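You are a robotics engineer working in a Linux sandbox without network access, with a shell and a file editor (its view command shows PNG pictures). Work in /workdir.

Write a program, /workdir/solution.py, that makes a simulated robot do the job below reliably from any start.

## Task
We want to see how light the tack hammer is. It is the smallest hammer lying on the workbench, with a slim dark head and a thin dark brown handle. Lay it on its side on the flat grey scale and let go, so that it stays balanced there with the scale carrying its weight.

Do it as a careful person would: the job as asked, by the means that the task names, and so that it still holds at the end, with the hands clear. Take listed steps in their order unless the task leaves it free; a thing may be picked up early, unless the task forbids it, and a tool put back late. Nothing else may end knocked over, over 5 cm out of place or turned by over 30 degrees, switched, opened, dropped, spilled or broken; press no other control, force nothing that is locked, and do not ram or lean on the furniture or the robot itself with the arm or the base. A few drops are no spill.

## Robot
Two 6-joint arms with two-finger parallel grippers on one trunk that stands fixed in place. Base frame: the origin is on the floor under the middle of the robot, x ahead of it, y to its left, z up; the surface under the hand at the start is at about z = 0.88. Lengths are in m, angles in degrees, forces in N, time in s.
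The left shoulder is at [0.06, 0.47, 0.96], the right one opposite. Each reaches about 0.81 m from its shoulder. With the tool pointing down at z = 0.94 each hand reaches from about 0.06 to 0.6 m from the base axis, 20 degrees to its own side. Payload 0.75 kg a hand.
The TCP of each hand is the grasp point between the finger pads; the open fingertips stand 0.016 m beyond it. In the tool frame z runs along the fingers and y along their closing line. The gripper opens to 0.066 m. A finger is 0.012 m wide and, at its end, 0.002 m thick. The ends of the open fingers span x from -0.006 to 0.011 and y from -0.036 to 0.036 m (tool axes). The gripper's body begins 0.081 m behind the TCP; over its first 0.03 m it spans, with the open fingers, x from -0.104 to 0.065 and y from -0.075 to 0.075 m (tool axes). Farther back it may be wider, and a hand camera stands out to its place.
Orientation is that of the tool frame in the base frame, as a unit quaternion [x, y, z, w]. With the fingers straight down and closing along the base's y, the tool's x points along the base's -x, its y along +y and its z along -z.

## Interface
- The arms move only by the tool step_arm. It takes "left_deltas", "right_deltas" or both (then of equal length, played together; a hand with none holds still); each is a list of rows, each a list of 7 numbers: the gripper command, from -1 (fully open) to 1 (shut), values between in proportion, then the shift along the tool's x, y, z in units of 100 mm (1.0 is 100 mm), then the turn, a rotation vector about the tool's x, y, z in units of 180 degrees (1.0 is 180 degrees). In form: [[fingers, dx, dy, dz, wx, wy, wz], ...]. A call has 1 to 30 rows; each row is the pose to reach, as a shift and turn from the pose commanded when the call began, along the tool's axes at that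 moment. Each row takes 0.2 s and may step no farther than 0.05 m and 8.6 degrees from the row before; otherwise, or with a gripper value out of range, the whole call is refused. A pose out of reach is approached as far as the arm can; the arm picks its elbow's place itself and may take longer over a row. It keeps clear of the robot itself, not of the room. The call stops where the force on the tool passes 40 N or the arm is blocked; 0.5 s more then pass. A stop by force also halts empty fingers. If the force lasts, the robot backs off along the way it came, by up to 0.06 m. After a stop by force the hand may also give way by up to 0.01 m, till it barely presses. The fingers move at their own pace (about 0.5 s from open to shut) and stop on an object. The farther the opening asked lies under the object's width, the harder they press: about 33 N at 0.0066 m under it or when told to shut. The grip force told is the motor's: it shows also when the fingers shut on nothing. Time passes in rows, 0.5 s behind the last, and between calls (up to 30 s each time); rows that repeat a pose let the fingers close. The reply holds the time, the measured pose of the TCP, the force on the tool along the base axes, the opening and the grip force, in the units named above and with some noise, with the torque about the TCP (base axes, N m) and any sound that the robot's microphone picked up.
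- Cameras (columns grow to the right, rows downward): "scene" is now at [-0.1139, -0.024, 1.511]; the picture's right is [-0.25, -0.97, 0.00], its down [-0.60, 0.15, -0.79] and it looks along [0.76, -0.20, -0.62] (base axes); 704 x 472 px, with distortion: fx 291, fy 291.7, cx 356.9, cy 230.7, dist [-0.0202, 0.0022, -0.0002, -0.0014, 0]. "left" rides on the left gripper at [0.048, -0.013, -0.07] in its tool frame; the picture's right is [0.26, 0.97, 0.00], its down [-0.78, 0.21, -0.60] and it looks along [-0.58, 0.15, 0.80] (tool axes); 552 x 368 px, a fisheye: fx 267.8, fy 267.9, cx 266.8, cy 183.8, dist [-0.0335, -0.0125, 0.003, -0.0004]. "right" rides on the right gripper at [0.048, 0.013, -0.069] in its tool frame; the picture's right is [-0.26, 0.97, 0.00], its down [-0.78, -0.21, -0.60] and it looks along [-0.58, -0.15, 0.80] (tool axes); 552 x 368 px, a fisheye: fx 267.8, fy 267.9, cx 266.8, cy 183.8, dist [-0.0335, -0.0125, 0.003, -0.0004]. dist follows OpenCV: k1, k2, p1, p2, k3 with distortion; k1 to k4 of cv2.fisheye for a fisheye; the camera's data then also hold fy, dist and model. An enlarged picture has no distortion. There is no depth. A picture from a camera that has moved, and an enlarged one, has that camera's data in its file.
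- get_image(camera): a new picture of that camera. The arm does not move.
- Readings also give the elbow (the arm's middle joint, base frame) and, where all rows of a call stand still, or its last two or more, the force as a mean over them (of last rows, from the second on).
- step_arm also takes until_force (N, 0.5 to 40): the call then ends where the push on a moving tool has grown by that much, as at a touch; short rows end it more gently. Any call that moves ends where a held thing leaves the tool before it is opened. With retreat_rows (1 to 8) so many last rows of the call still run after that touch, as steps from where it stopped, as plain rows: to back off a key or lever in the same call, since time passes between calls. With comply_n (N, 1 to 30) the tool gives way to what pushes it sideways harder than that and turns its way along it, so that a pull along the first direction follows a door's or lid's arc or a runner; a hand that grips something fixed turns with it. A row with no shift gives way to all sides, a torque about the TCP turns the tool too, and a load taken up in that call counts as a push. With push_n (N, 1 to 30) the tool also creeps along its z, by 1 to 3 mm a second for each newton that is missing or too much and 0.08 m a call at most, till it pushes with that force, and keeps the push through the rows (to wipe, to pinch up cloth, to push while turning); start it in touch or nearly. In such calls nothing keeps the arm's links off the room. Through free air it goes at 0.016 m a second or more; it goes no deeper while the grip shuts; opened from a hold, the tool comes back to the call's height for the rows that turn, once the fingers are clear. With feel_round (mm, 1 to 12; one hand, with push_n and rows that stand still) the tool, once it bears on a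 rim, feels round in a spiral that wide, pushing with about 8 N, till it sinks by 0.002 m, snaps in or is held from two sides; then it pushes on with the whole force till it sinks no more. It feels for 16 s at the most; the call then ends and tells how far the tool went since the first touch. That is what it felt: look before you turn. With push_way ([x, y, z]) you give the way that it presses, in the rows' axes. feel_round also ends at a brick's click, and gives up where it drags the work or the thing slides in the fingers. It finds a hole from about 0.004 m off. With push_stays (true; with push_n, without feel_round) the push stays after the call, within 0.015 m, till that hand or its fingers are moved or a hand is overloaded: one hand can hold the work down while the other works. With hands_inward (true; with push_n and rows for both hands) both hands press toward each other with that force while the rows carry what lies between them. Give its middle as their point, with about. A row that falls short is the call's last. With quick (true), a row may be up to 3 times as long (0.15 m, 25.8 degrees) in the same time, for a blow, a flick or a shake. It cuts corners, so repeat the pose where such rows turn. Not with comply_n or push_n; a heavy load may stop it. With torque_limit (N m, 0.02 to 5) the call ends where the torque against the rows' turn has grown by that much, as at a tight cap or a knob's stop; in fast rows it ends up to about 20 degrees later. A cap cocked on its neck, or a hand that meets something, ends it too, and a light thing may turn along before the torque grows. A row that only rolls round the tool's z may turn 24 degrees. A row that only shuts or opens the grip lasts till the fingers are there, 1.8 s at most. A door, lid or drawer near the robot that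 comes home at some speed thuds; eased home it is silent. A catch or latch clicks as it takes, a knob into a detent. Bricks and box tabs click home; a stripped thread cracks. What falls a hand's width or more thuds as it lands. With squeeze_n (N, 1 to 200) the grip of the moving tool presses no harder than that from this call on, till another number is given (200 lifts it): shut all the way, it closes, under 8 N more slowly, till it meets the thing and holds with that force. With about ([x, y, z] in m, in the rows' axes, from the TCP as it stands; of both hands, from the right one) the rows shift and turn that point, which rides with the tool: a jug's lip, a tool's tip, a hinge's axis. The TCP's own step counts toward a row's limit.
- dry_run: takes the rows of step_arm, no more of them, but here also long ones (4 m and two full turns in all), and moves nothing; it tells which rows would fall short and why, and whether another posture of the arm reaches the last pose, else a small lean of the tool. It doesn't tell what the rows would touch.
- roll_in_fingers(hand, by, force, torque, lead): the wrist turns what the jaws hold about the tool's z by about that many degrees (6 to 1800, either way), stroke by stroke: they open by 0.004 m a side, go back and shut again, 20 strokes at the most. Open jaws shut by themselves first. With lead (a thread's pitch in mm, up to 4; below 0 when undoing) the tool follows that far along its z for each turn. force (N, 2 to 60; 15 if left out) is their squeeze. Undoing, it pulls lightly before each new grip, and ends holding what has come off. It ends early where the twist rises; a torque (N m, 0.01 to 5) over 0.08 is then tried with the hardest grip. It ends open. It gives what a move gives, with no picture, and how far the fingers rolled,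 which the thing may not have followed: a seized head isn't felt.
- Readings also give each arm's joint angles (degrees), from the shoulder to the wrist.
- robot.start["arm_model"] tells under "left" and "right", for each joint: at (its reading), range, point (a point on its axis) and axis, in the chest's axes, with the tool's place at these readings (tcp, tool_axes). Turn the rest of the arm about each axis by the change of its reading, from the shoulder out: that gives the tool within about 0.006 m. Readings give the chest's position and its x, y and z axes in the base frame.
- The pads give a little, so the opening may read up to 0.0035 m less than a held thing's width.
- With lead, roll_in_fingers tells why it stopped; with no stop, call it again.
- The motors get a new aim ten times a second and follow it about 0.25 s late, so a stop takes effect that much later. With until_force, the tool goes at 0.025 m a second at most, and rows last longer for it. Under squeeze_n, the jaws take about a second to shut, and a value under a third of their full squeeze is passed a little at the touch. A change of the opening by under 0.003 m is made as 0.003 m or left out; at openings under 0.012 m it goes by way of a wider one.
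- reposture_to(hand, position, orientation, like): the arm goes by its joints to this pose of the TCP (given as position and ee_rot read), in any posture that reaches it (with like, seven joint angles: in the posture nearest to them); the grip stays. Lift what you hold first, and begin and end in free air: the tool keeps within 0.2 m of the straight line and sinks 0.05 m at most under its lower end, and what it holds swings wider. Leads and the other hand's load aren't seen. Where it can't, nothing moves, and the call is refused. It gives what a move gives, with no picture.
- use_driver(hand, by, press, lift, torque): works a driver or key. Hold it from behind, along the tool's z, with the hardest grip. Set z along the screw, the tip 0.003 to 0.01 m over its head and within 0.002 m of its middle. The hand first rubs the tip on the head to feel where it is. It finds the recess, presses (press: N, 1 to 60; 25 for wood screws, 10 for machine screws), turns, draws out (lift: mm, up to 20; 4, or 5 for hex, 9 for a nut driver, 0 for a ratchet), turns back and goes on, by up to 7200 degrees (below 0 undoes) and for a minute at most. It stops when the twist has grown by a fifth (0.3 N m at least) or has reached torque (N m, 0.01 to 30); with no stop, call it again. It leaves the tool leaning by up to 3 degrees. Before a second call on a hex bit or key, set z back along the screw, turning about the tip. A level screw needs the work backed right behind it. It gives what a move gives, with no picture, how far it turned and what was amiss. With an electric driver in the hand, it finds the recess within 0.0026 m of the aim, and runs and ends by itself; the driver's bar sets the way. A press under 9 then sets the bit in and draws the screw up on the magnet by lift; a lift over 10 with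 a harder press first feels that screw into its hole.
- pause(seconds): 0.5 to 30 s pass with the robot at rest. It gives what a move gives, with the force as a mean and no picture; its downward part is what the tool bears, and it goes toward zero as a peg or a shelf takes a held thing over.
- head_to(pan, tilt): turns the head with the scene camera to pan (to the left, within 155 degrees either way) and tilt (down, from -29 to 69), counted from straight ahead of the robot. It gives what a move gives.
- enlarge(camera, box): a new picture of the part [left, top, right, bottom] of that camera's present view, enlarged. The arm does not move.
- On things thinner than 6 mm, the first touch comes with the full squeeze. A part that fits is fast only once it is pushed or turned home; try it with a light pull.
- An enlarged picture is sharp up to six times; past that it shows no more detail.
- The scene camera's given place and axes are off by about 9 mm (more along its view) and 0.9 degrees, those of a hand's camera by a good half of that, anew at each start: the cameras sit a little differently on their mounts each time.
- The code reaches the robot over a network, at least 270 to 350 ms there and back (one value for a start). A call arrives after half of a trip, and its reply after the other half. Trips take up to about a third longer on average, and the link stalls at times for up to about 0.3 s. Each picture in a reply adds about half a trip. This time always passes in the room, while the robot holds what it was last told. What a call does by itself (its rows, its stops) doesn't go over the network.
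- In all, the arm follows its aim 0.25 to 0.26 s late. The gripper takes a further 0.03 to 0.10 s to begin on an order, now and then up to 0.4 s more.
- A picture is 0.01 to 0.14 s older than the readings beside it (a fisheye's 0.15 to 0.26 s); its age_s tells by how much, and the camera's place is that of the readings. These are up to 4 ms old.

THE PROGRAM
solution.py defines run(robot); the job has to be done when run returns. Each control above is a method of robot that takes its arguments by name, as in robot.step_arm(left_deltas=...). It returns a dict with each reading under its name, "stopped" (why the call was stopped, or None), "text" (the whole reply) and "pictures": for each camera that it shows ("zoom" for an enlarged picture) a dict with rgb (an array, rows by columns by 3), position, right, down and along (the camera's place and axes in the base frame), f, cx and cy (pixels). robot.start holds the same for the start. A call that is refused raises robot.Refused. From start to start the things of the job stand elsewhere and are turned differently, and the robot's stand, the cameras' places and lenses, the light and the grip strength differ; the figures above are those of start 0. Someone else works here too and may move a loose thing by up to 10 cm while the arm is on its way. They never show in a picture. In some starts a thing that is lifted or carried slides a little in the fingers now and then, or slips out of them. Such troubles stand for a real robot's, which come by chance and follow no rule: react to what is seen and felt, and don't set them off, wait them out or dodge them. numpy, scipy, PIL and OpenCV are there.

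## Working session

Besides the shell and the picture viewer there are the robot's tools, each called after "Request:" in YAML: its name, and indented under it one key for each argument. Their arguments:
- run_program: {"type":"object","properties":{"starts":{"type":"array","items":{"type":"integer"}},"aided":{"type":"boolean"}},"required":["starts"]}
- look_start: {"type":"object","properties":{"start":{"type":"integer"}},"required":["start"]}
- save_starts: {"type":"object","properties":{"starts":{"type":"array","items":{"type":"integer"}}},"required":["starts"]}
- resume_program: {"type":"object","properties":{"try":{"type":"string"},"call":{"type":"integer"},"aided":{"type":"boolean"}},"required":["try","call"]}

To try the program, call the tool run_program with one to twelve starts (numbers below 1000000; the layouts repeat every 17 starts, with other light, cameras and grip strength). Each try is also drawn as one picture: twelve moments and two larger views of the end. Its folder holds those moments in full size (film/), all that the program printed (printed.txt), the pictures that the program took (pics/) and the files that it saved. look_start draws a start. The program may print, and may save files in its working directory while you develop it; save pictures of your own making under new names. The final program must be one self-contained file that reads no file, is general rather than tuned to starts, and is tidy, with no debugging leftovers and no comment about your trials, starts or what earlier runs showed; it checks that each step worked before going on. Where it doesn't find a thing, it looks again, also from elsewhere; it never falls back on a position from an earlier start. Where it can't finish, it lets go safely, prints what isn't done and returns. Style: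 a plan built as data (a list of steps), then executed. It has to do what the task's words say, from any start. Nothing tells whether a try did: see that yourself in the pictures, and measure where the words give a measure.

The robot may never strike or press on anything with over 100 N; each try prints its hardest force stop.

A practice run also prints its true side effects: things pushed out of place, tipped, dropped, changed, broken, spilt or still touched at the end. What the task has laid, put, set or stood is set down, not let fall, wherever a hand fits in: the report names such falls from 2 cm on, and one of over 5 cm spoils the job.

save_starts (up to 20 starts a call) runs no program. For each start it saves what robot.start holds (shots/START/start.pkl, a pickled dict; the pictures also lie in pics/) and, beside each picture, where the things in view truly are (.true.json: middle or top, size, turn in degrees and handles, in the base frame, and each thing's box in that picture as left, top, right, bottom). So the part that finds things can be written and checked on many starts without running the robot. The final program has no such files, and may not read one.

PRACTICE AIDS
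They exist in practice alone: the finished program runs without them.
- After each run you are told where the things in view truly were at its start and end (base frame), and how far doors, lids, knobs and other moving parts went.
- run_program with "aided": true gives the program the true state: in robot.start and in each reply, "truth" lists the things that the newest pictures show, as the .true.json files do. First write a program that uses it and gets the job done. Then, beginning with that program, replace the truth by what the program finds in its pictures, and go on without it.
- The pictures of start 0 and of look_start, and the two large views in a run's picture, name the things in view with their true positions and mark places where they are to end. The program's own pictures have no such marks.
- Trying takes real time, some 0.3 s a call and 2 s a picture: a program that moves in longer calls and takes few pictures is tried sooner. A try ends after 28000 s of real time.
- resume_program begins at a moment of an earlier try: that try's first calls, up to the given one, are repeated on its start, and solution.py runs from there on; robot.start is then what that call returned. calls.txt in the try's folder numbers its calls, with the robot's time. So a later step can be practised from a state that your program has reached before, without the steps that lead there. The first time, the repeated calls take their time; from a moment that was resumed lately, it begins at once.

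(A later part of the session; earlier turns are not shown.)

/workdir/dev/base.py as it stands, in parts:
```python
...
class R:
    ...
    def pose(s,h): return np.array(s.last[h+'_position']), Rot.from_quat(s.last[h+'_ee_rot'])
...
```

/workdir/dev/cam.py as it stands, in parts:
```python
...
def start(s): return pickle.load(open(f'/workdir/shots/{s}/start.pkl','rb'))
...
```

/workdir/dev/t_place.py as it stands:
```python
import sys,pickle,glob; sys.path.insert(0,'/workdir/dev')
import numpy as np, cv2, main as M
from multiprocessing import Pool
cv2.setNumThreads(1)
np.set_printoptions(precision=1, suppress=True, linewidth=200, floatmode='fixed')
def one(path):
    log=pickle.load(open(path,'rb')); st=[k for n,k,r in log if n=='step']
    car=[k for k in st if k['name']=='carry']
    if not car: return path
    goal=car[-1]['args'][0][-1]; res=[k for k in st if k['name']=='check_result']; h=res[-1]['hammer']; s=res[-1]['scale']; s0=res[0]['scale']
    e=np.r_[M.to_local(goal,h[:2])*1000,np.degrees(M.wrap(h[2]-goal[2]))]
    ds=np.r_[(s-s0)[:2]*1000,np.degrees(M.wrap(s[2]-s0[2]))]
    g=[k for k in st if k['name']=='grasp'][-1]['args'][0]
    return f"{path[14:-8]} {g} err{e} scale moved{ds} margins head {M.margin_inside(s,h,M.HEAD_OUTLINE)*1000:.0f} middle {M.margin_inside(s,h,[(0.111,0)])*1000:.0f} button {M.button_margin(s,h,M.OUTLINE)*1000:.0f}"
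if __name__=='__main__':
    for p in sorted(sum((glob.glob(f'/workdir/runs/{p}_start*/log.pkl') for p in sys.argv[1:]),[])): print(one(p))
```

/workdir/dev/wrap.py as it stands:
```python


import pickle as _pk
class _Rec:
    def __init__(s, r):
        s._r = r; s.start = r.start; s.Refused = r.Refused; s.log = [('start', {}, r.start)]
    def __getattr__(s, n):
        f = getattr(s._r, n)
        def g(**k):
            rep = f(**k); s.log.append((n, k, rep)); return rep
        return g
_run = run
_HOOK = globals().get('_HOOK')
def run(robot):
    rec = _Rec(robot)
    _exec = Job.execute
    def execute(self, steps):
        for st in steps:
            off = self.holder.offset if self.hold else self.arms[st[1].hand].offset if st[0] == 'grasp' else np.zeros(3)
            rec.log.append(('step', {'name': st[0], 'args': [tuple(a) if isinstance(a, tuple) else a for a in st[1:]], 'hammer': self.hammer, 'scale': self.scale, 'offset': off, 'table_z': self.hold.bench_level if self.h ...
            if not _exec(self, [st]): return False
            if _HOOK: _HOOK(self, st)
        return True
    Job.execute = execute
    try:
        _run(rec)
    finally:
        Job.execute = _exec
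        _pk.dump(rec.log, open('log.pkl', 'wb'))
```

View /workdir/runs/006_start108/film.png

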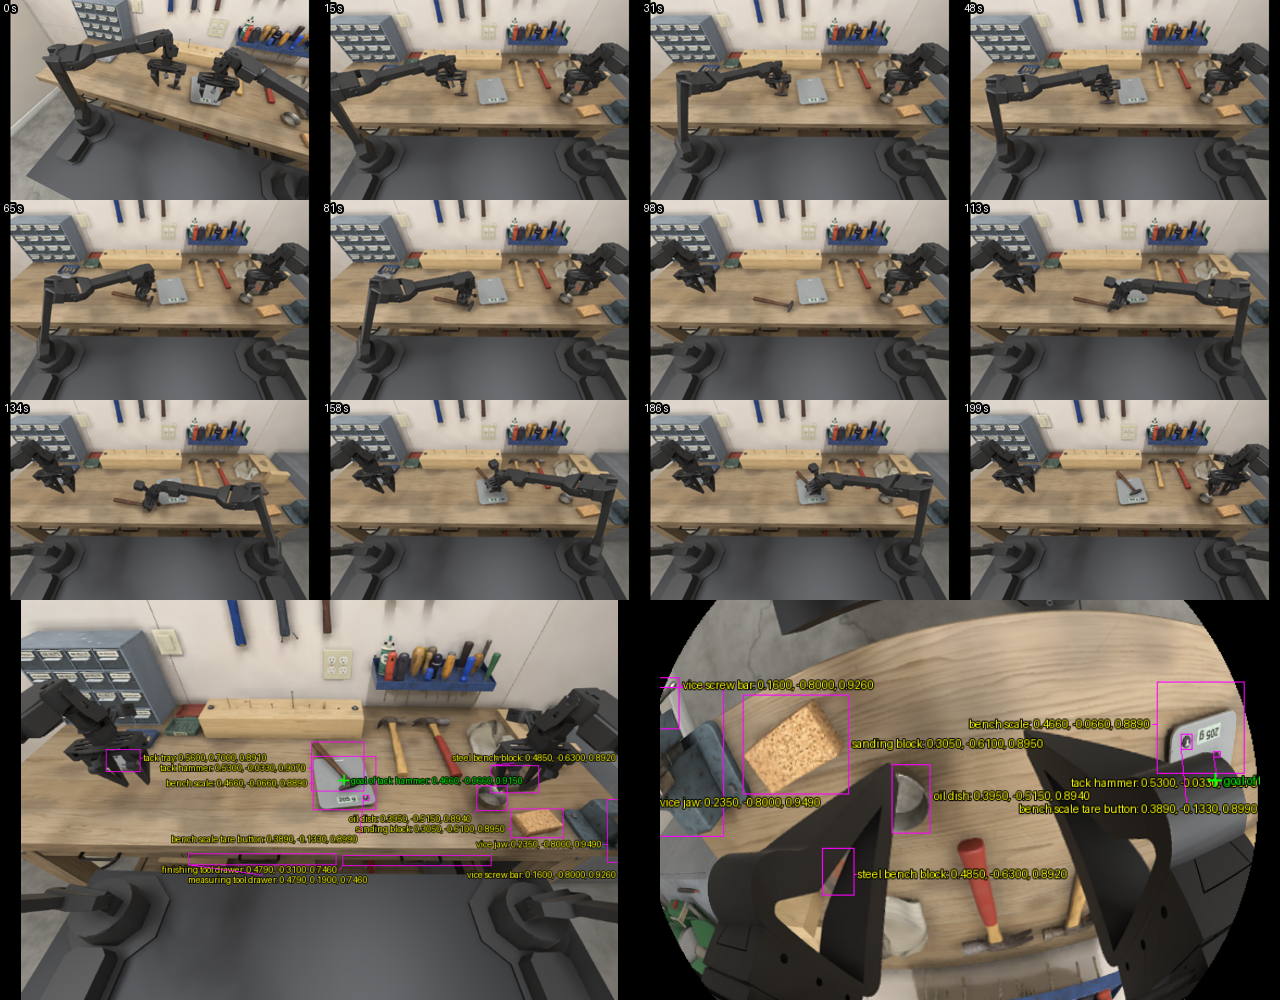

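```bash
cd /workdir && python dev/trace.py 006_start201 lift,carry,check_scale,set_down | cut -c1-150; python dev/trace.py 006_start204 lift,carry 0 80| cut -c1-150
```

```text
== lift [] off [-34.0 -18.0   0.0] tz 0.9006
30 39 l n5 cmd[ 0.0  0.0 42.1] got[-3.5  1.3 12.5] p[470 165 913] e[  0   2 -28] F[  1   1 -12] w17.1  
31 40 l n3 cmd[ 0.0 -0.0 29.6] got[-0.4 -0.8 29.4] p[470 164 942] e[  0   2 -28] F[  0   0 -11] w17.1  
== carry [] off [-34.0 -18.0   0.0] tz 0.9006
32 41 l n2 cmd[-13.0  -5.0   3.2] got[-10.6  -5.6   9.4] p[459 159 952] e[ -3   0 -30] F[ 15 -14  -2] w17.1  
33 42 l n2 cmd[-16.0  -2.0  -6.2] got[-14.8  -1.9  -5.5] p[444 157 946] e[ -7   0 -30] F[ 14 -15  -4] w17.1  
34 44 l n2 cmd[-15.0  -2.7  -0.7] got[-14.9  -1.6   0.3] p[429 155 947] e[-11   0 -30] F[ 14 -14  -4] w17.1  
35 45 l n2 cmd[ -1.4 -24.7  -1.0] got[ -4.7 -23.8  12.3] p[425 132 959] e[-13  -1 -31] F[-11  13  -4] w17.1  
36 46 l n2 cmd[  2.0 -24.6 -13.3] got[  2.3 -23.8 -11.8] p[427 108 947] e[-14   0 -30] F[-10  14  -5] w17.1  
37 47 l n2 cmd[ -1.6 -24.4  -1.5] got[ -2.2 -24.6  -3.0] p[425  83 944] e[-16   0 -30] F[-10  16  -4] w17.1  
38 49 l n2 cmd[ -0.7 -23.4   1.5] got[  0.1 -22.2   2.2] p[425  61 946] e[-17   0 -30] F[-11  16  -5] w17.1  
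39 50 l n2 cmd[ -2.2 -24.9  -0.7] got[ -2.2 -26.4  -1.7] p[423  34 945] e[-18   0 -30] F[-10  18  -5] w17.1  
40 51 l n2 cmd[ -1.4 -22.1   1.0] got[ -0.9 -21.8   1.3] p[422  13 946] e[-20   0 -30] F[-10  20  -6] w17.1  
41 52 l n2 cmd[ -1.9 -23.9  -0.3] got[ -2.6 -24.5  -0.6] p[419 -12 945] e[-21   0 -30] F[-12  21  -6] w17.1  
42 54 l n2 cmd[ -0.8 -23.0   0.3] got[ -0.9 -22.6  -0.2] p[418 -34 945] e[-22   0 -30] F[-14  24  -5] w17.1  
== check_scale [] off [-34.0 -18.0   0.0] tz 0.9006
== lift [] off [-34.0 -18.0   0.0] tz 0.9006
== carry [] off [-34.0 -18.0   0.0] tz 0.9006
44 56 l n1 cmd[-14.2  -1.8   0.5] got[-13.1  -4.9  -6.2] p[405 -39 939] e[-23   0 -29] F[  7 -14   2] w17.1  
45 57 l n1 cmd[-1.1  3.1  6.7] got[ -1.4   4.6 -10.6] p[404 -35 928] e[-23   1 -29] F[ 15 -26  -2] w17.1  
== check_scale [] off [-34.0 -18.0   0.0] tz 0.9006
== set_down [] off [-34.0 -18.0   0.0] tz 0.9006
47 59 l n1 cmd[-0.0  0.0 -3.0] got[-0.1  0.2 -1.6] p[404 -34 927] e[-23   1 -29] F[ 14 -25  -1] w17.1  
48 60 l n1 cmd[ 0.0 -0.0 -3.0] got[ 0.0 -0.4  0.3] p[404 -35 927] e[-23   1 -29] F[  9 -17  -2] w17.1  
49 61 l n1 cmd[ 0.0 -0.0 -3.0] got[ 0.4 -0.3 -1.5] p[404 -35 926] e[-23   1 -29] F[ 13 -21   0] w17.1  
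50 62 l n1 cmd[ 0.0  0.0 -3.0] got[-0.1  0.2 -1.5] p[404 -35 924] e[-23   1 -29] F[ 12 -21  -1] w17.1  
51 63 l n1 cmd[-0.0  0.0 -3.0] got[-0.3  0.4 -2.3] p[404 -35 922] e[-23   1 -30] F[ 11 -21   0] w17.1  
52 64 l n1 cmd[-0.0  0.0 -3.0] got[ 0.0 -0.1 -1.7] p[404 -35 920] e[-23   1 -30] F[ 12 -23   2] w17.1  
53 65 l n1 cmd[ 0.0 -0.0 -3.0] got[ 0.2 -0.3 -0.1] p[404 -35 920] e[-23   1 -30] F[  8 -16   0] w17.1  
54 66 l n1 cmd[-0.0 -0.0 -3.0] got[ 0.4 -0.7 -0.1] p[404 -36 920] e[-23   0 -30] F[  9 -15   2] w17.1  
55 67 l n1 cmd[ 0.0 -0.0 -3.0] got[ 0.2 -0.3 -0.5] p[404 -36 919] e[-23   0 -30] F[  9 -17   4] w17.1  
56 68 l n1 cmd[-0.0  0.0 -3.0] got[ 0.4 -0.7 -0.1] p[405 -37 919] e[-23   0 -31] F[  9 -19   7] w17.1  
57 69 l n1 cmd[-0.0  0.0 -3.0] got[ 0.1 -0.2 -0.1] p[405 -37 919] e[-23   0 -31] F[ 10 -18   7] w17.1  
58 70 l n1 cmd[-0.0  0.0  3.0] got[0.0 0.0 0.1] p[405 -37 919] e[-23   0 -31] F[ 4 -8  1] w17.1  
59 71 l n1 cmd[-0.0  0.0  3.0] got[-0.1  0.1  0.0] p[405 -37 919] e[-23   0 -31] F[ 0  1 -4] w17.1  
60 72 l n1 cmd[ 0.0 -0.0  3.0] got[-0.5  0.7  0.1] p[404 -36 919] e[-23   0 -30] F[-4  9 -5] w17.1  
61 73 l n1 cmd[-0.0  0.0  3.0] got[-0.6  1.0  0.2] p[404 -35 920] e[-23   0 -30] F[-5 10 -6] w17.1  
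62 74 l n1 cmd[-0.0 -0.0  3.0] got[-0.6  0.7  1.1] p[403 -34 921] e[-23   1 -30] F[-7 13 -8] w17.1  
63 76 l n3 cmd[0.0 0.0 0.0] got[ 0.2 -0.4  0.8] p[403 -35 921] e[-23   1 -30] F[ 2 -4 -2] w50.0  
== lift [] off [-16.4   0.4   3.5] tz 0.8987
31 40 l n5 cmd[-0.0 -0.0 42.8] got[-3.0  3.1 16.3] p[522 174 914] e[  2   2 -18] F[ -3   2 -10] w17.1  
32 42 l n3 cmd[ 0.0 -0.0 26.5] got[-0.3  0.4 23.0] p[522 174 937] e[  2   2 -18] F[  0   0 -11] w17.1  
== carry [] off [-16.4   0.4   3.5] tz 0.8987
33 43 l n3 cmd[-10.4 -27.7   6.5] got[-10.8 -25.3   5.8] p[511 149 943] e[  2   0 -19] F[  1  -1 -10] w17.1  
34 45 l n3 cmd[-10.2 -28.4   0.7] got[ -9.7 -29.4  21.5] p[502 119 964] e[  2  -2 -22] F[-13  13  -7] w17.1  
35 46 l n3 cmd[-11.1 -24.9 -20.8] got[-10.7 -24.6 -16.7] p[491  95 948] e[  2   0 -21] F[-15  17  -7] w17.1  
36 47 l n2 cmd[-22.8 -15.6  -4.1] got[-20.4 -18.0  -1.8] p[471  77 946] e[  2   0 -20] F[-8 10 -4] w17.3  
37 49 l n2 cmd[-24.8 -13.0  -2.3] got[-24.4 -13.4 -11.7] p[446  63 934] e[  3   1 -19] F[  9 -11   1] w17.1  
38 50 l n2 cmd[-22.8 -14.9   9.4] got[-22.5 -15.2  -1.0] p[424  48 933] e[  3   1 -19] F[ 14 -18  -2] w17.1  
39 51 l n2 cmd[-22.7 -15.0  10.4] got[-23.7 -14.0   7.1] p[400  34 940] e[  3   0 -20] F[ 10 -16  -5] w17.1  
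40 52 l n2 cmd[-21.4 -16.3   3.3] got[-22.2 -14.4   5.1] p[378  20 946] e[  3   0 -20] F[-2  5 -9] w17.1  
```

```bash
cd /workdir && cat > dev/hook_fake.py <<'EOF'


_state = {'n': 0, 'rng': None}
def _HOOK(job, step):
    if _state['rng'] is None:
        _state['rng'] = np.random.default_rng(int(abs(job.robot.start['left_position'][0]) * 1e4))
    rng = _state['rng']; n = _state['n']
    def shift(lo, hi, a=None):
        a = rng.uniform(-np.pi, np.pi) if a is None else a; r = rng.uniform(lo, hi)
        return np.array([r * np.cos(a), r * np.sin(a), rng.uniform(-0.2, 0.2)])
    if n == 0 and step[0] == 'check_result':
        d = shift(0.03, 0.1, rng.uniform(1.3, 4.5)); job.hammer = job.hammer + d; print('FAKE hammer before sight', d.round(3)); _state['n'] += 1
    elif n == 1 and step[0] == 'sight':
        d = shift(0.03, 0.09, rng.uniform(1.3, 4.0)); job.hammer = job.hammer + d; print('FAKE hammer before grasp', d.round(3)); _state['n'] += 1
    elif n == 2 and step[0] == 'grasp':
        d = shift(0.04, 0.1); job.scale = job.scale + d; print('FAKE scale', d.round(3), step[1]); _state['n'] += 1
    elif n == 3 and step[0] == 'sight':
        print('grip', step[1])
EOF
cat dev/main.py dev/hook_fake.py dev/wrap.py > solution.py && python -c "import solution"
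```

```text
(no output)
```

Request:
run_program:
  starts: [206,207,208,211,212,213,214,215]

```text
start 206: the program ran to its end; ended at 171 s after 134 calls; force stops 0; side effects: none; picture: runs/007_start206/film.png
truly, at the start (base frame, m): tack hammer middle [0.542, 0.173, 0.89], turned -90.0 degrees; bench scale middle [0.347, -0.123, 0.889], turned -76.0 degrees; bench scale tare button middle [0.277, -0.197, 0.899], slid to -0.0 (shut 0.0, open 0.002); tack tray middle [0.56, 0.75, 0.891], turned -90.0 degrees; gripping tool drawer middle [0.479, 0.74, 0.746], slid to 0.0 (shut 0.0, open 0.36); finishing tool drawer middle [0.479, -0.26, 0.746], slid to 0.0 (shut 0.0, open 0.36); oil dish middle [0.395, -0.465, 0.894], turned -90.0 degrees; dowel middle [0.674, 0.709, 0.889], turned 99.0 degrees; dowel middle [0.674, 0.763, 0.889], turned 89.0 degrees; dowel tray middle [0.68, 0.75, 0.891], turned -90.0 degrees; dowel middle [0.686, 0.736, 0.889], turned 94.0 degrees; dowel middle [0.686, 0.79, 0.889], turned 84.0 degrees; sanding block middle [0.305, -0.56, 0.895], turned -78.0 degrees
truly, at the end (base frame, m): tack hammer middle [0.358, -0.175, 0.907], turned -166.0 degrees; bench scale middle [0.347, -0.123, 0.889], turned -76.0 degrees; oil dish middle [0.395, -0.465, 0.894], turned -90.0 degrees; sanding block middle [0.305, -0.56, 0.895], turned -78.0 degrees; bench scale tare button middle [0.277, -0.197, 0.899], slid to -0.0 (shut 0.0, open 0.002); steel bench block middle [0.485, -0.58, 0.892], turned -84.0 degrees; vice jaw middle [0.235, -0.75, 0.949], slid to 0.0 (shut 0.0, open 0.08); vice screw bar middle [0.16, -0.75, 0.926], turned to 0.0 degrees (shut 0.0, open 200.0); finishing tool drawer middle [0.479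, -0.26, 0.746], slid to 0.0 (shut 0.0, open 0.36); measuring tool drawer middle [0.479, 0.24, 0.746], slid to 0.0 (shut 0.0, open 0.36); pine block middle [0.56, -0.73, 0.924], turned -94.0 degrees
truly, parts that move: bench scale tare button slides from 0 (shut) to 2 (open) mm: -0 at the start, -0 to -0 on the way, -0 at the end; gripping tool drawer slides from 0 (shut) to 360 (open) mm: 0 at the start, 0 to 0 on the way, 0 at the end; finishing tool drawer slides from 0 (shut) to 360 (open) mm: 0 at the start, 0 to 0 on the way, 0 at the end; measuring tool drawer slides from 0 (shut) to 360 (open) mm: 0 at the start, 0 to 0 on the way, 0 at the end; vice jaw slides from 0 (shut) to 80 (open) mm: 0 at the start, 0 to 0 on the way, 0 at the end; vice screw bar turns from 0 (shut) to 200 (open) degrees: 0 at the start, 0 to 0 on the way, 0 at the end
FAKE hammer before sight [-0.038 -0.011  0.017]
the hammer is no longer where it was seen
FAKE hammer before grasp [-0.037  0.08   0.178]
the fingers missed the handle
FAKE scale [0.045 0.046 0.103] Grip(hand='left', along=0.05, tilt=35, lean=0)
the scale has moved
done: the tack hammer lies on the scale

start 207: the program ran to its end; ended at 238 s after 191 calls; force stops 0; side effects: none; picture: runs/007_start207/film.png
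truly, at the start (base frame, m): tack hammer middle [0.542, 0.123, 0.89], turned -90.0 degrees; bench scale middle [0.341, -0.218, 0.889], turned -177.0 degrees; bench scale tare button middle [0.281, -0.135, 0.899], slid to -0.0 (shut 0.0, open 0.002); tack tray middle [0.56, 0.7, 0.891], turned -90.0 degrees; gripping tool drawer middle [0.479, 0.69, 0.746], slid to 0.0 (shut 0.0, open 0.36); dowel middle [0.674, 0.713, 0.889], turned 89.0 degrees; dowel middle [0.674, 0.659, 0.889], turned 99.0 degrees; dowel tray middle [0.68, 0.7, 0.891], turned -90.0 degrees; dowel middle [0.686, 0.686, 0.889], turned 94.0 degrees; dowel middle [0.686, 0.74, 0.889], turned 84.0 degrees; finishing tool drawer middle [0.479, -0.31, 0.746], slid to 0.0 (shut 0.0, open 0.36); oil dish middle [0.395, -0.515, 0.894], turned -90.0 degrees
truly, at the end (base frame, m): tack hammer middle [0.373, -0.176, 0.908], turned -29.0 degrees; bench scale middle [0.341, -0.218, 0.889], turned -177.0 degrees; oil dish middle [0.395, -0.515, 0.894], turned -90.0 degrees; sanding block middle [0.305, -0.61, 0.895], turned -78.0 degrees; bench scale tare button middle [0.281, -0.135, 0.899], slid to -0.0 (shut 0.0, open 0.002); steel bench block middle [0.485, -0.63, 0.892], turned -84.0 degrees; vice jaw middle [0.235, -0.8, 0.949], slid to 0.0 (shut 0.0, open 0.08); finishing tool drawer middle [0.479, -0.31, 0.746], slid to 0.0 (shut 0.0, open 0.36); vice screw bar middle [0.16, -0.8, 0.926], turned to 0.0 degrees (shut 0.0, open 200.0); tack tray middle [0.56, 0.7, 0.891], turned -90.0 degrees
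truly, parts that move: bench scale tare button slides from 0 (shut) to 2 (open) mm: -0 at the start, -0 to -0 on the way, -0 at the end; gripping tool drawer slides from 0 (shut) to 360 (open) mm: 0 at the start, 0 to 0 on the way, 0 at the end; finishing tool drawer slides from 0 (shut) to 360 (open) mm: 0 at the start, 0 to 0 on the way, 0 at the end; measuring tool drawer slides from 0 (shut) to 360 (open) mm: 0 at the start, 0 to 0 on the way, 0 at the end; vice jaw slides from 0 (shut) to 80 (open) mm: 0 at the start, 0 to 0 on the way, 0 at the end; vice screw bar turns from 0 (shut) to 200 (open) degrees: 0 at the start, 0 to 0 on the way, 0 at the end
FAKE hammer before sight [-0.046  0.074  0.145]
the hammer is no longer where it was seen
FAKE hammer before grasp [-0.046  0.022  0.078]
the fingers missed the handle
FAKE scale [-0.033  0.045 -0.118] Grip(hand='left', along=0.05, tilt=20, lean=0)
the scale has moved
grip Grip(hand='right', along=0.05, tilt=25, lean=0)
done: the tack hammer lies on the scale

start 208: the program ran to its end; ended at 256 s after 210 calls; force stops 0; side effects: none; picture: runs/007_start208/film.png
truly, at the start (base frame, m): tack hammer middle [0.592, 0.173, 0.89], turned -90.0 degrees; bench scale middle [0.399, -0.164, 0.889], turned -178.0 degrees; bench scale tare button middle [0.341, -0.08, 0.899], slid to -0.0 (shut 0.0, open 0.002); tack tray middle [0.61, 0.75, 0.891], turned -90.0 degrees; gripping tool drawer middle [0.529, 0.74, 0.746], slid to 0.0 (shut 0.0, open 0.36); dowel middle [0.724, 0.709, 0.889], turned 99.0 degrees; dowel middle [0.724, 0.763, 0.889], turned 89.0 degrees; dowel tray middle [0.73, 0.75, 0.891], turned -90.0 degrees; dowel middle [0.736, 0.736, 0.889], turned 94.0 degrees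; dowel middle [0.736, 0.79, 0.889], turned 84.0 degrees
truly, at the end (base frame, m): tack hammer middle [0.437, -0.12, 0.908], turned -28.0 degrees; bench scale middle [0.399, -0.164, 0.889], turned -178.0 degrees; sanding block middle [0.355, -0.56, 0.895], turned -78.0 degrees; oil dish middle [0.445, -0.465, 0.894], turned -90.0 degrees; vice jaw middle [0.285, -0.75, 0.949], slid to 0.0 (shut 0.0, open 0.08); steel bench block middle [0.535, -0.58, 0.892], turned -84.0 degrees; vice screw bar middle [0.21, -0.75, 0.926], turned to 0.0 degrees (shut 0.0, open 200.0); bench scale tare button middle [0.341, -0.08, 0.899], slid to -0.0 (shut 0.0, open 0.002)
truly, parts that move: bench scale tare button slides from 0 (shut) to 2 (open) mm: -0 at the start, -0 to -0 on the way, -0 at the end; gripping tool drawer slides from 0 (shut) to 360 (open) mm: 0 at the start, 0 to 0 on the way, 0 at the end; measuring tool drawer slides from 0 (shut) to 360 (open) mm: 0 at the start, 0 to 0 on the way, 0 at the end; vice jaw slides from 0 (shut) to 80 (open) mm: 0 at the start, 0 to 0 on the way, 0 at the end; vice screw bar turns from 0 (shut) to 200 (open) degrees: 0 at the start, 0 to 0 on the way, 0 at the end; finishing tool drawer slides from 0 (shut) to 360 (open) mm: 0 at the start, 0 to 0 on the way, 0 at the end
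FAKE hammer before sight [-0.007  0.03  -0.148]
the hammer is no longer where it was seen
FAKE hammer before grasp [-0.075 -0.045  0.159]
the fingers missed the handle
FAKE scale [ 0.072 -0.007  0.072] Grip(hand='left', along=0.05, tilt=20, lean=0)
the scale has moved
grip Grip(hand='right', along=0.05, tilt=30, lean=0)
done: the tack hammer lies on the scale

start 211: the program ran to its end; ended at 168 s after 130 calls; force stops 0; side effects: none; picture: runs/007_start211/film.png
truly, at the start (base frame, m): tack hammer middle [0.542, 0.173, 0.89], turned -90.0 degrees; bench scale middle [0.487, -0.015, 0.889], turned -62.0 degrees; bench scale tare button middle [0.437, -0.104, 0.899], slid to -0.0 (shut 0.0, open 0.002); tack tray middle [0.56, 0.75, 0.891], turned -90.0 degrees; gripping tool drawer middle [0.479, 0.74, 0.746], slid to 0.0 (shut 0.0, open 0.36); finishing tool drawer middle [0.479, -0.26, 0.746], slid to 0.0 (shut 0.0, open 0.36); dowel middle [0.674, 0.763, 0.889], turned 89.0 degrees; dowel middle [0.674, 0.709, 0.889], turned 99.0 degrees; dowel tray middle [0.68, 0.75, 0.891], turned -90.0 degrees; dowel middle [0.686, 0.736, 0.889], turned 94.0 degrees; dowel middle [0.686, 0.79, 0.889], turned 84.0 degrees; oil dish middle [0.395, -0.465, 0.894], turned -90.0 degrees
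truly, at the end (base frame, m): tack hammer middle [0.535, -0.074, 0.907], turned -136.0 degrees; bench scale middle [0.487, -0.015, 0.889], turned -62.0 degrees; oil dish middle [0.395, -0.465, 0.894], turned -90.0 degrees; sanding block middle [0.305, -0.56, 0.895], turned -78.0 degrees; steel bench block middle [0.485, -0.58, 0.892], turned -84.0 degrees; vice jaw middle [0.235, -0.75, 0.949], slid to 0.0 (shut 0.0, open 0.08); vice screw bar middle [0.16, -0.75, 0.926], turned to 0.0 degrees (shut 0.0, open 200.0); bench scale tare button middle [0.437, -0.104, 0.899], slid to -0.0 (shut 0.0, open 0.002); finishing tool drawer middle [0.479, -0.26, 0.746], slid to 0.0 (shut 0.0, open 0.36); measuring tool drawer middle [0.479, 0.24, 0.746], slid to 0.0 (shut 0.0, open 0.36); pine block middle [0.56, -0.73, 0.924], turned -94.0 degrees
truly, parts that move: bench scale tare button slides from 0 (shut) to 2 (open) mm: -0 at the start, -0 to -0 on the way, -0 at the end; gripping tool drawer slides from 0 (shut) to 360 (open) mm: 0 at the start, 0 to 0 on the way, 0 at the end; finishing tool drawer slides from 0 (shut) to 360 (open) mm: 0 at the start, 0 to 0 on the way, 0 at the end; measuring tool drawer slides from 0 (shut) to 360 (open) mm: 0 at the start, 0 to 0 on the way, 0 at the end; vice jaw slides from 0 (shut) to 80 (open) mm: 0 at the start, 0 to 0 on the way, 0 at the end; vice screw bar turns from 0 (shut) to 200 (open) degrees: 0 at the start, 0 to 0 on the way, 0 at the end
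FAKE hammer before sight [-0.052  0.029  0.079]
the hammer is no longer where it was seen
FAKE hammer before grasp [-0.038  0.054  0.13 ]
the fingers missed the handle
FAKE scale [ 0.055 -0.039  0.18 ] Grip(hand='left', along=0.05, tilt=35, lean=0)
the scale has moved
done: the tack hammer lies on the scale

start 212: the program ran to its end; ended at 168 s after 129 calls; force stops 0; side effects: none; picture: runs/007_start212/film.png
truly, at the start (base frame, m): tack hammer middle [0.542, 0.173, 0.89], turned -90.0 degrees; bench scale middle [0.397, 0.005, 0.889], turned -85.0 degrees; bench scale tare button middle [0.317, -0.058, 0.899], slid to -0.0 (shut 0.0, open 0.002); measuring tool drawer middle [0.479, 0.24, 0.746], slid to 0.0 (shut 0.0, open 0.36); finishing tool drawer middle [0.479, -0.26, 0.746], slid to 0.0 (shut 0.0, open 0.36)
truly, at the end (base frame, m): tack hammer middle [0.407, -0.048, 0.907], turned -173.0 degrees; bench scale middle [0.397, 0.005, 0.889], turned -85.0 degrees; oil dish middle [0.395, -0.465, 0.894], turned -90.0 degrees; sanding block middle [0.305, -0.56, 0.895], turned -78.0 degrees; steel bench block middle [0.485, -0.58, 0.892], turned -84.0 degrees; vice jaw middle [0.235, -0.75, 0.949], slid to 0.0 (shut 0.0, open 0.08); vice screw bar middle [0.16, -0.75, 0.926], turned to 0.0 degrees (shut 0.0, open 200.0); bench scale tare button middle [0.317, -0.058, 0.899], slid to -0.0 (shut 0.0, open 0.002); finishing tool drawer middle [0.479, -0.26, 0.746], slid to 0.0 (shut 0.0, open 0.36); measuring tool drawer middle [0.479, 0.24, 0.746], slid to 0.0 (shut 0.0, open 0.36); pine block middle [0.56, -0.73, 0.924], turned -94.0 degrees
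truly, parts that move: bench scale tare button slides from 0 (shut) to 2 (open) mm: -0 at the start, -0 to -0 on the way, -0 at the end; measuring tool drawer slides from 0 (shut) to 360 (open) mm: 0 at the start, 0 to 0 on the way, 0 at the end; finishing tool drawer slides from 0 (shut) to 360 (open) mm: 0 at the start, 0 to 0 on the way, 0 at the end; vice jaw slides from 0 (shut) to 80 (open) mm: 0 at the start, 0 to 0 on the way, 0 at the end; vice screw bar turns from 0 (shut) to 200 (open) degrees: 0 at the start, 0 to 0 on the way, 0 at the end
FAKE hammer before sight [-0.026  0.094 -0.1  ]
the hammer is no longer where it was seen
FAKE hammer before grasp [-0.035  0.043  0.017]
the fingers missed the handle
FAKE scale [ 0.005 -0.055 -0.052] Grip(hand='left', along=0.05, tilt=20, lean=0)
the scale has moved
done: the tack hammer lies on the scale

start 213: the program ran to its end; ended at 159 s after 125 calls; force stops 0; side effects: none; picture: runs/007_start213/film.png
truly, at the start (base frame, m): tack hammer middle [0.542, 0.123, 0.89], turned -90.0 degrees; bench scale middle [0.318, -0.038, 0.889], turned -2.0 degrees; bench scale tare button middle [0.37, -0.126, 0.899], slid to -0.0 (shut 0.0, open 0.002); finishing tool drawer middle [0.479, -0.31, 0.746], slid to 0.0 (shut 0.0, open 0.36); measuring tool drawer middle [0.479, 0.19, 0.746], slid to 0.0 (shut 0.0, open 0.36); oil dish middle [0.395, -0.515, 0.894], turned -90.0 degrees
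truly, at the end (base frame, m): tack hammer middle [0.383, -0.036, 0.907], turned -89.0 degrees; bench scale middle [0.318, -0.038, 0.889], turned -2.0 degrees; oil dish middle [0.395, -0.515, 0.894], turned -90.0 degrees; sanding block middle [0.305, -0.61, 0.895], turned -78.0 degrees; steel bench block middle [0.485, -0.63, 0.892], turned -84.0 degrees; bench scale tare button middle [0.37, -0.126, 0.899], slid to -0.0 (shut 0.0, open 0.002); vice jaw middle [0.235, -0.8, 0.949], slid to 0.0 (shut 0.0, open 0.08); finishing tool drawer middle [0.479, -0.31, 0.746], slid to 0.0 (shut 0.0, open 0.36); vice screw bar middle [0.16, -0.8, 0.926], turned to 0.0 degrees (shut 0.0, open 200.0); tack tray middle [0.56, 0.7, 0.891], turned -90.0 degrees
truly, parts that move: bench scale tare button slides from 0 (shut) to 2 (open) mm: -0 at the start, -0 to -0 on the way, -0 at the end; finishing tool drawer slides from 0 (shut) to 360 (open) mm: 0 at the start, 0 to 0 on the way, 0 at the end; measuring tool drawer slides from 0 (shut) to 360 (open) mm: 0 at the start, 0 to 0 on the way, 0 at the end; vice jaw slides from 0 (shut) to 80 (open) mm: 0 at the start, 0 to 0 on the way, 0 at the end; vice screw bar turns from 0 (shut) to 200 (open) degrees: 0 at the start, 0 to 0 on the way, 0 at the end
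FAKE hammer before sight [0.006 0.035 0.073]
the hammer is no longer where it was seen
FAKE hammer before grasp [-0.027  0.037  0.074]
the fingers missed the handle
FAKE scale [-0.095  0.029 -0.05 ] Grip(hand='left', along=0.05, tilt=25, lean=0)
the scale has moved
done: the tack hammer lies on the scale

start 214: the program ran to its end; ended at 254 s after 200 calls; force stops 0; side effects: none; picture: runs/007_start214/film.png
truly, at the start (base frame, m): tack hammer middle [0.592, 0.073, 0.89], turned -90.0 degrees; bench scale middle [0.421, -0.206, 0.889], turned 5.0 degrees; bench scale tare button middle [0.484, -0.287, 0.899], slid to -0.0 (shut 0.0, open 0.002); measuring tool drawer middle [0.529, 0.14, 0.746], slid to 0.0 (shut 0.0, open 0.36)
truly, at the end (base frame, m): tack hammer middle [0.48, -0.194, 0.907], turned -82.0 degrees; bench scale middle [0.421, -0.206, 0.889], turned 5.0 degrees; oil dish middle [0.445, -0.565, 0.894], turned -90.0 degrees; bench scale tare button middle [0.484, -0.287, 0.899], slid to -0.0 (shut 0.0, open 0.002); sanding block middle [0.355, -0.66, 0.895], turned -78.0 degrees; steel bench block middle [0.535, -0.68, 0.892], turned -84.0 degrees; finishing tool drawer middle [0.529, -0.36, 0.746], slid to 0.0 (shut 0.0, open 0.36); vice jaw middle [0.285, -0.85, 0.949], slid to 0.0 (shut 0.0, open 0.08); tack tray middle [0.61, 0.65, 0.891], turned -90.0 degrees
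truly, parts that move: bench scale tare button slides from 0 (shut) to 2 (open) mm: -0 at the start, -0 to -0 on the way, -0 at the end; measuring tool drawer slides from 0 (shut) to 360 (open) mm: 0 at the start, 0 to 0 on the way, 0 at the end; finishing tool drawer slides from 0 (shut) to 360 (open) mm: 0 at the start, 0 to 0 on the way, 0 at the end; vice jaw slides from 0 (shut) to 80 (open) mm: 0 at the start, 0 to 0 on the way, 0 at the end
FAKE hammer before sight [-0.033 -0.025 -0.125]
the hammer is no longer where it was seen
FAKE hammer before grasp [-0.055  0.016 -0.055]
the fingers missed the handle
FAKE scale [-0.084 -0.049  0.045] Grip(hand='left', along=0.05, tilt=30, lean=0)
the scale has moved
grip Grip(hand='right', along=0.05, tilt=20, lean=0)
done: the tack hammer lies on the scale

start 215: the program ran to its end; ended at 282 s after 212 calls; force stops 0; side effects: none; picture: runs/007_start215/film.png
truly, at the start (base frame, m): tack hammer middle [0.592, 0.073, 0.89], turned -90.0 degrees; bench scale middle [0.534, -0.115, 0.889], turned -100.0 degrees; bench scale tare button middle [0.44, -0.154, 0.899], slid to -0.0 (shut 0.0, open 0.002); tack tray middle [0.61, 0.65, 0.891], turned -90.0 degrees; gripping tool drawer middle [0.529, 0.64, 0.746], slid to 0.0 (shut 0.0, open 0.36); dowel middle [0.724, 0.663, 0.889], turned 89.0 degrees; dowel tray middle [0.73, 0.65, 0.891], turned -90.0 degrees; dowel middle [0.736, 0.69, 0.889], turned 84.0 degrees; dowel middle [0.724, 0.609, 0.889], turned 99.0 degrees; dowel middle [0.736, 0.636, 0.889], turned 94.0 degrees
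truly, at the end (base frame, m): tack hammer middle [0.546, -0.053, 0.907], turned -7.0 degrees; bench scale middle [0.534, -0.115, 0.889], turned -100.0 degrees; oil dish middle [0.445, -0.565, 0.894], turned -90.0 degrees; sanding block middle [0.355, -0.66, 0.895], turned -78.0 degrees; bench scale tare button middle [0.44, -0.154, 0.899], slid to -0.0 (shut 0.0, open 0.002); steel bench block middle [0.535, -0.68, 0.892], turned -84.0 degrees; finishing tool drawer middle [0.529, -0.36, 0.746], slid to 0.0 (shut 0.0, open 0.36); tack tray middle [0.61, 0.65, 0.891], turned -90.0 degrees; vice jaw middle [0.285, -0.85, 0.949], slid to 0.0 (shut 0.0, open 0.08)
truly, parts that move: bench scale tare button slides from 0 (shut) to 2 (open) mm: -0 at the start, -0 to -0 on the way, -0 at the end; gripping tool drawer slides from 0 (shut) to 360 (open) mm: 0 at the start, 0 to 0 on the way, 0 at the end; finishing tool drawer slides from 0 (shut) to 360 (open) mm: 0 at the start, 0 to 0 on the way, 0 at the end; vice jaw slides from 0 (shut) to 80 (open) mm: 0 at the start, 0 to 0 on the way, 0 at the end; measuring tool drawer slides from 0 (shut) to 360 (open) mm: 0 at the start, 0 to 0 on the way, 0 at the end
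FAKE hammer before sight [-0.055 -0.029  0.115]
the hammer is no longer where it was seen
FAKE hammer before grasp [0.007 0.063 0.109]
the fingers missed the handle
FAKE scale [ 0.07  -0.01  -0.058] Grip(hand='left', along=0.05, tilt=30, lean=0)
the scale has moved
grip Grip(hand='right', along=0.05, tilt=35, lean=0)
done: the tack hammer lies on the scale
```

```bash
cd /workdir && python dev/t_touch.py 007 | cut -c1-170; python dev/t_place.py 007; cat > dev/hook_fake2.py <<'EOF'


_fs, _fh, _count = find_scale, find_hammer, {'scale': 0, 'hammer': 0, 'step': None}
def find_hammer(picture):
    _count['hammer'] += 1; pose = _fh(picture)
    print('view', _count['hammer'], None if pose is None else pose.round(3), _fs(picture))
    return None if _count['hammer'] <= 5 else pose
def find_scale(picture, earlier=None):
    if _count['step'] == 'carry':
        _count['scale'] += 1
        if _count['scale'] <= 1 or _GIVE_UP[0]: return None
    return _fs(picture, earlier)
_GIVE_UP = [False]
MAX_TROUBLES = 2
def _HOOK(job, step):
    _count['step'] = step[0]
    _GIVE_UP[0] = job.scale is not None and job.scale[1] > -0.05
    if step[0] in ('set_down', 'clear_view'): print(step)
EOF
cat dev/main.py dev/hook_fake2.py dev/wrap.py > solution.py && python -c "import solution"
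```

```text
007_start206 l sp 26 carry 17-71 F32 touch -5 rel+7 dz 3.0 2.8 1.5 -0.0 1.2 0.2 Fz 4 5 6 7 9 12 up 6 2 -2 -2 -3 -5 -5 shift 0.9
007_start207 l sp 52 carry 45-45 F29 touch +1 rel+1 dz 2.5 2.9 3.0 2.2 0.1 -0.0 Fz 6 4 6 8 14 15 up 10 4 1 -3 -6 -6 shift 0.4
007_start207 r sp274 carry 45-50 F25 touch +6 rel+3 dz 2.6 3.3 2.7 2.5 1.3 -0.0 Fz 5 6 6 6 11 12 up 8 -1 -4 -6 -8 -11 -12 shift 0.6
007_start208 l sp 51 carry 37-45 F21 touch +1 rel+2 dz 2.5 3.3 2.6 4.2 1.2 0.1 Fz 4 4 5 4 8 12 up 8 3 -1 -4 -6 shift 0.8
007_start208 r sp207 carry 42-47 F33 touch +7 rel+1 dz 3.4 2.6 2.7 2.0 0.1 0.3 Fz 7 6 5 10 11 13 up 6 2 -1 -2 -4 -5 -7 -9 shift 0.1
007_start211 l sp 42 carry 32-60 F30 touch +3 rel+3 dz 2.9 4.0 3.4 0.8 0.7 -0.0 Fz 4 4 4 6 8 10 up 5 1 -2 -2 -4 -6 shift 0.5
007_start212 l sp 65 carry 24-46 F31 touch -5 rel+2 dz 2.9 1.5 1.3 1.8 1.3 -0.2 Fz 4 6 8 7 11 11 up 10 3 -1 -2 -2 -4 -5 -6 shift 0.3
007_start213 l sp 47 carry 30-58 F26 touch +1 rel+2 dz 0.1 1.6 2.0 1.6 0.2 -0.0 Fz 8 7 6 11 15 17 up 9 6 2 0 -2 -4 shift 0.9
007_start214 l sp 56 carry 54-55 F6 touch -1 rel+2 dz 2.9 3.3 0.4 1.2 0.5 -0.4 Fz 5 5 7 9 13 12 up 10 4 2 1 -1 -2 -4 -6 -6 shift 0.5
007_start214 r sp187 carry 30-46 F29 touch +3 rel+1 dz 3.3 1.4 2.4 1.6 -0.0 0.1 Fz 5 6 6 10 14 17 up 12 3 1 -2 -3 -4 -6 shift 0.2
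007_start215 l sp 66 carry 23-46 F23 touch +7 rel+3 dz 3.5 1.0 2.3 2.3 0.3 0.3 Fz 3 6 6 5 8 13 up 9 6 2 -2 -1 -5 -5 shift 0.1
007_start215 r sp 63 carry 44-60 F32 touch -2 rel+2 dz 2.4 2.6 2.8 3.5 0.8 -0.0 Fz 4 4 5 4 8 10 up 8 0 -1 -2 -5 -5 -7 shift 0.3
007_start206 ('left', 0.05, 35, 0) err[-0.1 13.4 -2.6] scale moved[-0.2  0.6  0.0] margins head 13 middle 34 button 56
007_start207 ('right', 0.05, 25, 0) err[-5.4  6.0 -0.2] scale moved[ 0.2  0.0 -0.0] margins head 20 middle 48 button 80
007_start208 ('right', 0.05, 30, 0) err[-0.7 -2.4  2.2] scale moved[ 0.5 -0.1 -0.3] margins head 25 middle 43 button 83
007_start211 ('left', 0.05, 35, 0) err[ 7.3 -6.8 -2.4] scale moved[-0.0 -0.0  0.1] margins head 29 middle 13 button 63
007_start212 ('left', 0.05, 20, 0) err[-3.1 -2.3 -1.6] scale moved[-0.0  0.2  0.1] margins head 19 middle 29 button 63
007_start213 ('left', 0.05, 25, 0) err[ 3.8 -3.8  0.9] scale moved[ 0.2 -0.0 -0.0] margins head 24 middle 23 button 63
007_start214 ('right', 0.05, 20, 0) err[-1.3 -1.5 -0.0] scale moved[ 0.1  0.0 -0.0] margins head 18 middle 28 button 67
007_start215 ('right', 0.05, 35, 0) err[ 5.5 -1.1  0.1] scale moved[-0.0 -0.1 -0.1] margins head 25 middle 21 button 42
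```

Request:
run_program:
  starts: [216,217,219]

```text
start 216: the program ran to its end; ended at 315 s after 236 calls; force stops 0; side effects: none; picture: runs/008_start216/film.png
truly, at the start (base frame, m): tack hammer middle [0.542, 0.073, 0.89], turned -90.0 degrees; bench scale middle [0.336, -0.188, 0.889], turned -15.0 degrees; bench scale tare button middle [0.367, -0.285, 0.899], slid to -0.0 (shut 0.0, open 0.002); tack tray middle [0.56, 0.65, 0.891], turned -90.0 degrees; gripping tool drawer middle [0.479, 0.64, 0.746], slid to 0.0 (shut 0.0, open 0.36); dowel middle [0.674, 0.663, 0.889], turned 89.0 degrees; dowel middle [0.674, 0.609, 0.889], turned 99.0 degrees; dowel tray middle [0.68, 0.65, 0.891], turned -90.0 degrees; dowel middle [0.686, 0.69, 0.889], turned 84.0 degrees; dowel middle [0.686, 0.636, 0.889], turned 94.0 degrees; oil dish middle [0.395, -0.565, 0.894], turned -90.0 degrees; finishing tool drawer middle [0.479, -0.36, 0.746], slid to 0.0 (shut 0.0, open 0.36)
truly, at the end (base frame, m): tack hammer middle [0.396, -0.199, 0.907], turned -107.0 degrees; bench scale middle [0.336, -0.188, 0.889], turned -15.0 degrees; bench scale tare button middle [0.367, -0.285, 0.899], slid to -0.0 (shut 0.0, open 0.002); oil dish middle [0.395, -0.565, 0.894], turned -90.0 degrees; sanding block middle [0.305, -0.66, 0.895], turned -78.0 degrees; steel bench block middle [0.485, -0.68, 0.892], turned -84.0 degrees; finishing tool drawer middle [0.479, -0.36, 0.746], slid to 0.0 (shut 0.0, open 0.36); tack tray middle [0.56, 0.65, 0.891], turned -90.0 degrees; gripping tool drawer middle [0.479, 0.64, 0.746], slid to 0.0 (shut 0.0, open 0.36); vice jaw middle [0.235, -0.85, 0.949], slid to 0.0 (shut 0.0, open 0.08)
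truly, parts that move: bench scale tare button slides from 0 (shut) to 2 (open) mm: -0 at the start, -0 to -0 on the way, -0 at the end; gripping tool drawer slides from 0 (shut) to 360 (open) mm: 0 at the start, 0 to 0 on the way, 0 at the end; finishing tool drawer slides from 0 (shut) to 360 (open) mm: 0 at the start, 0 to 0 on the way, 0 at the end; vice jaw slides from 0 (shut) to 80 (open) mm: 0 at the start, 0 to 0 on the way, 0 at the end; vice screw bar turns from 0 (shut) to 200 (open) degrees: 0 at the start, 0 to 0 on the way, 0 at the end; measuring tool drawer slides from 0 (shut) to 360 (open) mm: 0 at the start, 0 to 0 on the way, 0 at the end
view 1 [0.41  0.072 0.   ] [ 0.32224669 -0.18989142 -1.81990478]
view 2 [0.412 0.064 0.   ] [ 0.32476687 -0.1965842  -1.81718079]
view 3 [0.412 0.08  0.   ] [ 0.32288531 -0.1832955  -1.82085463]
view 4 [0.41  0.072 0.   ] [ 0.32234029 -0.18993109 -1.81951508]
view 5 [0.412 0.064 0.   ] [ 0.32479593 -0.1967388  -1.81722113]
view 6 [0.412 0.08  0.   ] [ 0.32290155 -0.18300077 -1.82111441]
the scale is not to be seen past the arm
('set_down', False)
view 7 [ 0.409  0.07  -0.02 ] [ 0.3223474  -0.18991327 -1.81956742]
('set_down', False)
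view 8 [0.322 0.015 0.244] [ 0.32233952 -0.18990382 -1.81947432]
('set_down', True)
view 9 [ 0.284 -0.176 -0.292] [ 0.32235432 -0.18992032 -1.81922714]
done: the tack hammer lies on the scale

start 217: the program ran to its end; ended at 276 s after 213 calls; force stops 0; side effects: none; picture: runs/008_start217/film.png
truly, at the start (base frame, m): tack hammer middle [0.542, 0.123, 0.89], turned -90.0 degrees; bench scale middle [0.441, -0.03, 0.889], turned -86.0 degrees; bench scale tare button middle [0.359, -0.091, 0.899], slid to -0.0 (shut 0.0, open 0.002); measuring tool drawer middle [0.479, 0.19, 0.746], slid to 0.0 (shut 0.0, open 0.36); finishing tool drawer middle [0.479, -0.31, 0.746], slid to 0.0 (shut 0.0, open 0.36); half-driven nail middle [0.77, 0.27, 0.97], turned -90.0 degrees; started spike middle [0.77, 0.11, 0.991], turned -90.0 degrees; oil dish middle [0.395, -0.515, 0.894], turned -90.0 degrees
truly, at the end (base frame, m): tack hammer middle [0.536, 0.126, 0.89], turned -94.0 degrees; bench scale middle [0.441, -0.03, 0.889], turned -86.0 degrees; oil dish middle [0.395, -0.515, 0.894], turned -90.0 degrees; sanding block middle [0.305, -0.61, 0.895], turned -78.0 degrees; steel bench block middle [0.485, -0.63, 0.892], turned -84.0 degrees; bench scale tare button middle [0.359, -0.091, 0.899], slid to -0.0 (shut 0.0, open 0.002); vice jaw middle [0.235, -0.8, 0.949], slid to 0.0 (shut 0.0, open 0.08); finishing tool drawer middle [0.479, -0.31, 0.746], slid to 0.0 (shut 0.0, open 0.36); vice screw bar middle [0.16, -0.8, 0.926], turned to 0.0 degrees (shut 0.0, open 200.0); tack tray middle [0.56, 0.7, 0.891], turned -90.0 degrees
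truly, parts that move: bench scale tare button slides from 0 (shut) to 2 (open) mm: -0 at the start, -0 to -0 on the way, -0 at the end; measuring tool drawer slides from 0 (shut) to 360 (open) mm: 0 at the start, 0 to 0 on the way, 0 at the end; finishing tool drawer slides from 0 (shut) to 360 (open) mm: 0 at the start, 0 to 0 on the way, 0 at the end; vice jaw slides from 0 (shut) to 80 (open) mm: 0 at the start, 0 to 0 on the way, 0 at the end; vice screw bar turns from 0 (shut) to 200 (open) degrees: 0 at the start, 0 to 0 on the way, 0 at the end
view 1 [0.404 0.124 0.   ] [ 0.41742421 -0.02468589 -3.07266287]
view 2 [0.402 0.118 0.   ] [ 0.41557079 -0.0295069  -3.07052947]
view 3 [0.408 0.13  0.   ] [ 0.42214499 -0.01967001 -3.07475737]
view 4 [0.404 0.124 0.   ] [ 0.41718735 -0.0247107  -3.07282085]
view 5 [0.402 0.118 0.   ] [ 0.41551    -0.02955525 -3.07113318]
view 6 [0.408 0.13  0.   ] [ 0.42210038 -0.01976658 -3.07484938]
the scale is not to be seen past the arm
('set_down', False)
view 7 [ 0.402  0.132 -0.05 ] [ 0.41744923 -0.0246372  -3.07297946]
the scale is not to be seen past the arm
('set_down', False)
('clear_view',)
not done: the tack hammer is not confirmed to lie on the scale

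start 219: the program ran to its end; ended at 233 s after 178 calls; force stops 0; side effects: none; picture: runs/008_start219/film.png
truly, at the start (base frame, m): tack hammer middle [0.592, 0.123, 0.89], turned -90.0 degrees; bench scale middle [0.38, -0.077, 0.889], turned -142.0 degrees; bench scale tare button middle [0.284, -0.043, 0.899], slid to -0.0 (shut 0.0, open 0.002); tack tray middle [0.61, 0.7, 0.891], turned -90.0 degrees; gripping tool drawer middle [0.529, 0.69, 0.746], slid to 0.0 (shut 0.0, open 0.36); finishing tool drawer middle [0.529, -0.31, 0.746], slid to 0.0 (shut 0.0, open 0.36); dowel middle [0.724, 0.713, 0.889], turned 89.0 degrees
truly, at the end (base frame, m): tack hammer middle [0.45, -0.111, 0.907], turned -127.0 degrees; bench scale middle [0.38, -0.077, 0.889], turned -142.0 degrees; oil dish middle [0.445, -0.515, 0.894], turned -90.0 degrees; sanding block middle [0.355, -0.61, 0.895], turned -78.0 degrees; steel bench block middle [0.535, -0.63, 0.892], turned -84.0 degrees; vice jaw middle [0.285, -0.8, 0.949], slid to 0.0 (shut 0.0, open 0.08); vice screw bar middle [0.21, -0.8, 0.926], turned to 0.0 degrees (shut 0.0, open 200.0); bench scale tare button middle [0.284, -0.043, 0.899], slid to -0.0 (shut 0.0, open 0.002); finishing tool drawer middle [0.529, -0.31, 0.746], slid to 0.0 (shut 0.0, open 0.36)
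truly, parts that move: bench scale tare button slides from 0 (shut) to 2 (open) mm: -0 at the start, -0 to -0 on the way, -0 at the end; gripping tool drawer slides from 0 (shut) to 360 (open) mm: 0 at the start, 0 to 0 on the way, 0 at the end; finishing tool drawer slides from 0 (shut) to 360 (open) mm: 0 at the start, 0 to 0 on the way, 0 at the end; vice jaw slides from 0 (shut) to 80 (open) mm: 0 at the start, 0 to 0 on the way, 0 at the end; vice screw bar turns from 0 (shut) to 200 (open) degrees: 0 at the start, 0 to 0 on the way, 0 at the end; measuring tool drawer slides from 0 (shut) to 360 (open) mm: 0 at the start, 0 to 0 on the way, 0 at the end
view 1 [ 0.46   0.11  -0.025] [ 0.36193295 -0.08441067  2.2182774 ]
view 2 [ 0.459  0.108 -0.024] [ 0.36127672 -0.08643585  2.21894871]
view 3 [ 0.461  0.113 -0.023] [ 0.36310898 -0.08182363  2.21996729]
view 4 [ 0.461  0.11  -0.025] [ 0.36215789 -0.08458264  2.21873633]
view 5 [ 0.459  0.108 -0.025] [ 0.36137116 -0.08647811  2.21945878]
view 6 [ 0.461  0.112 -0.021] [ 0.36308892 -0.08209456  2.2204511 ]
the scale is not to be seen past the arm
('set_down', False)
view 7 [ 0.459  0.116 -0.042] [ 0.36200869 -0.08440146  2.21804929]
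('set_down', True)
view 8 [ 0.355 -0.054 -0.668] [ 0.36240258 -0.08479778  2.21428423]
done: the tack hammer lies on the scale
```

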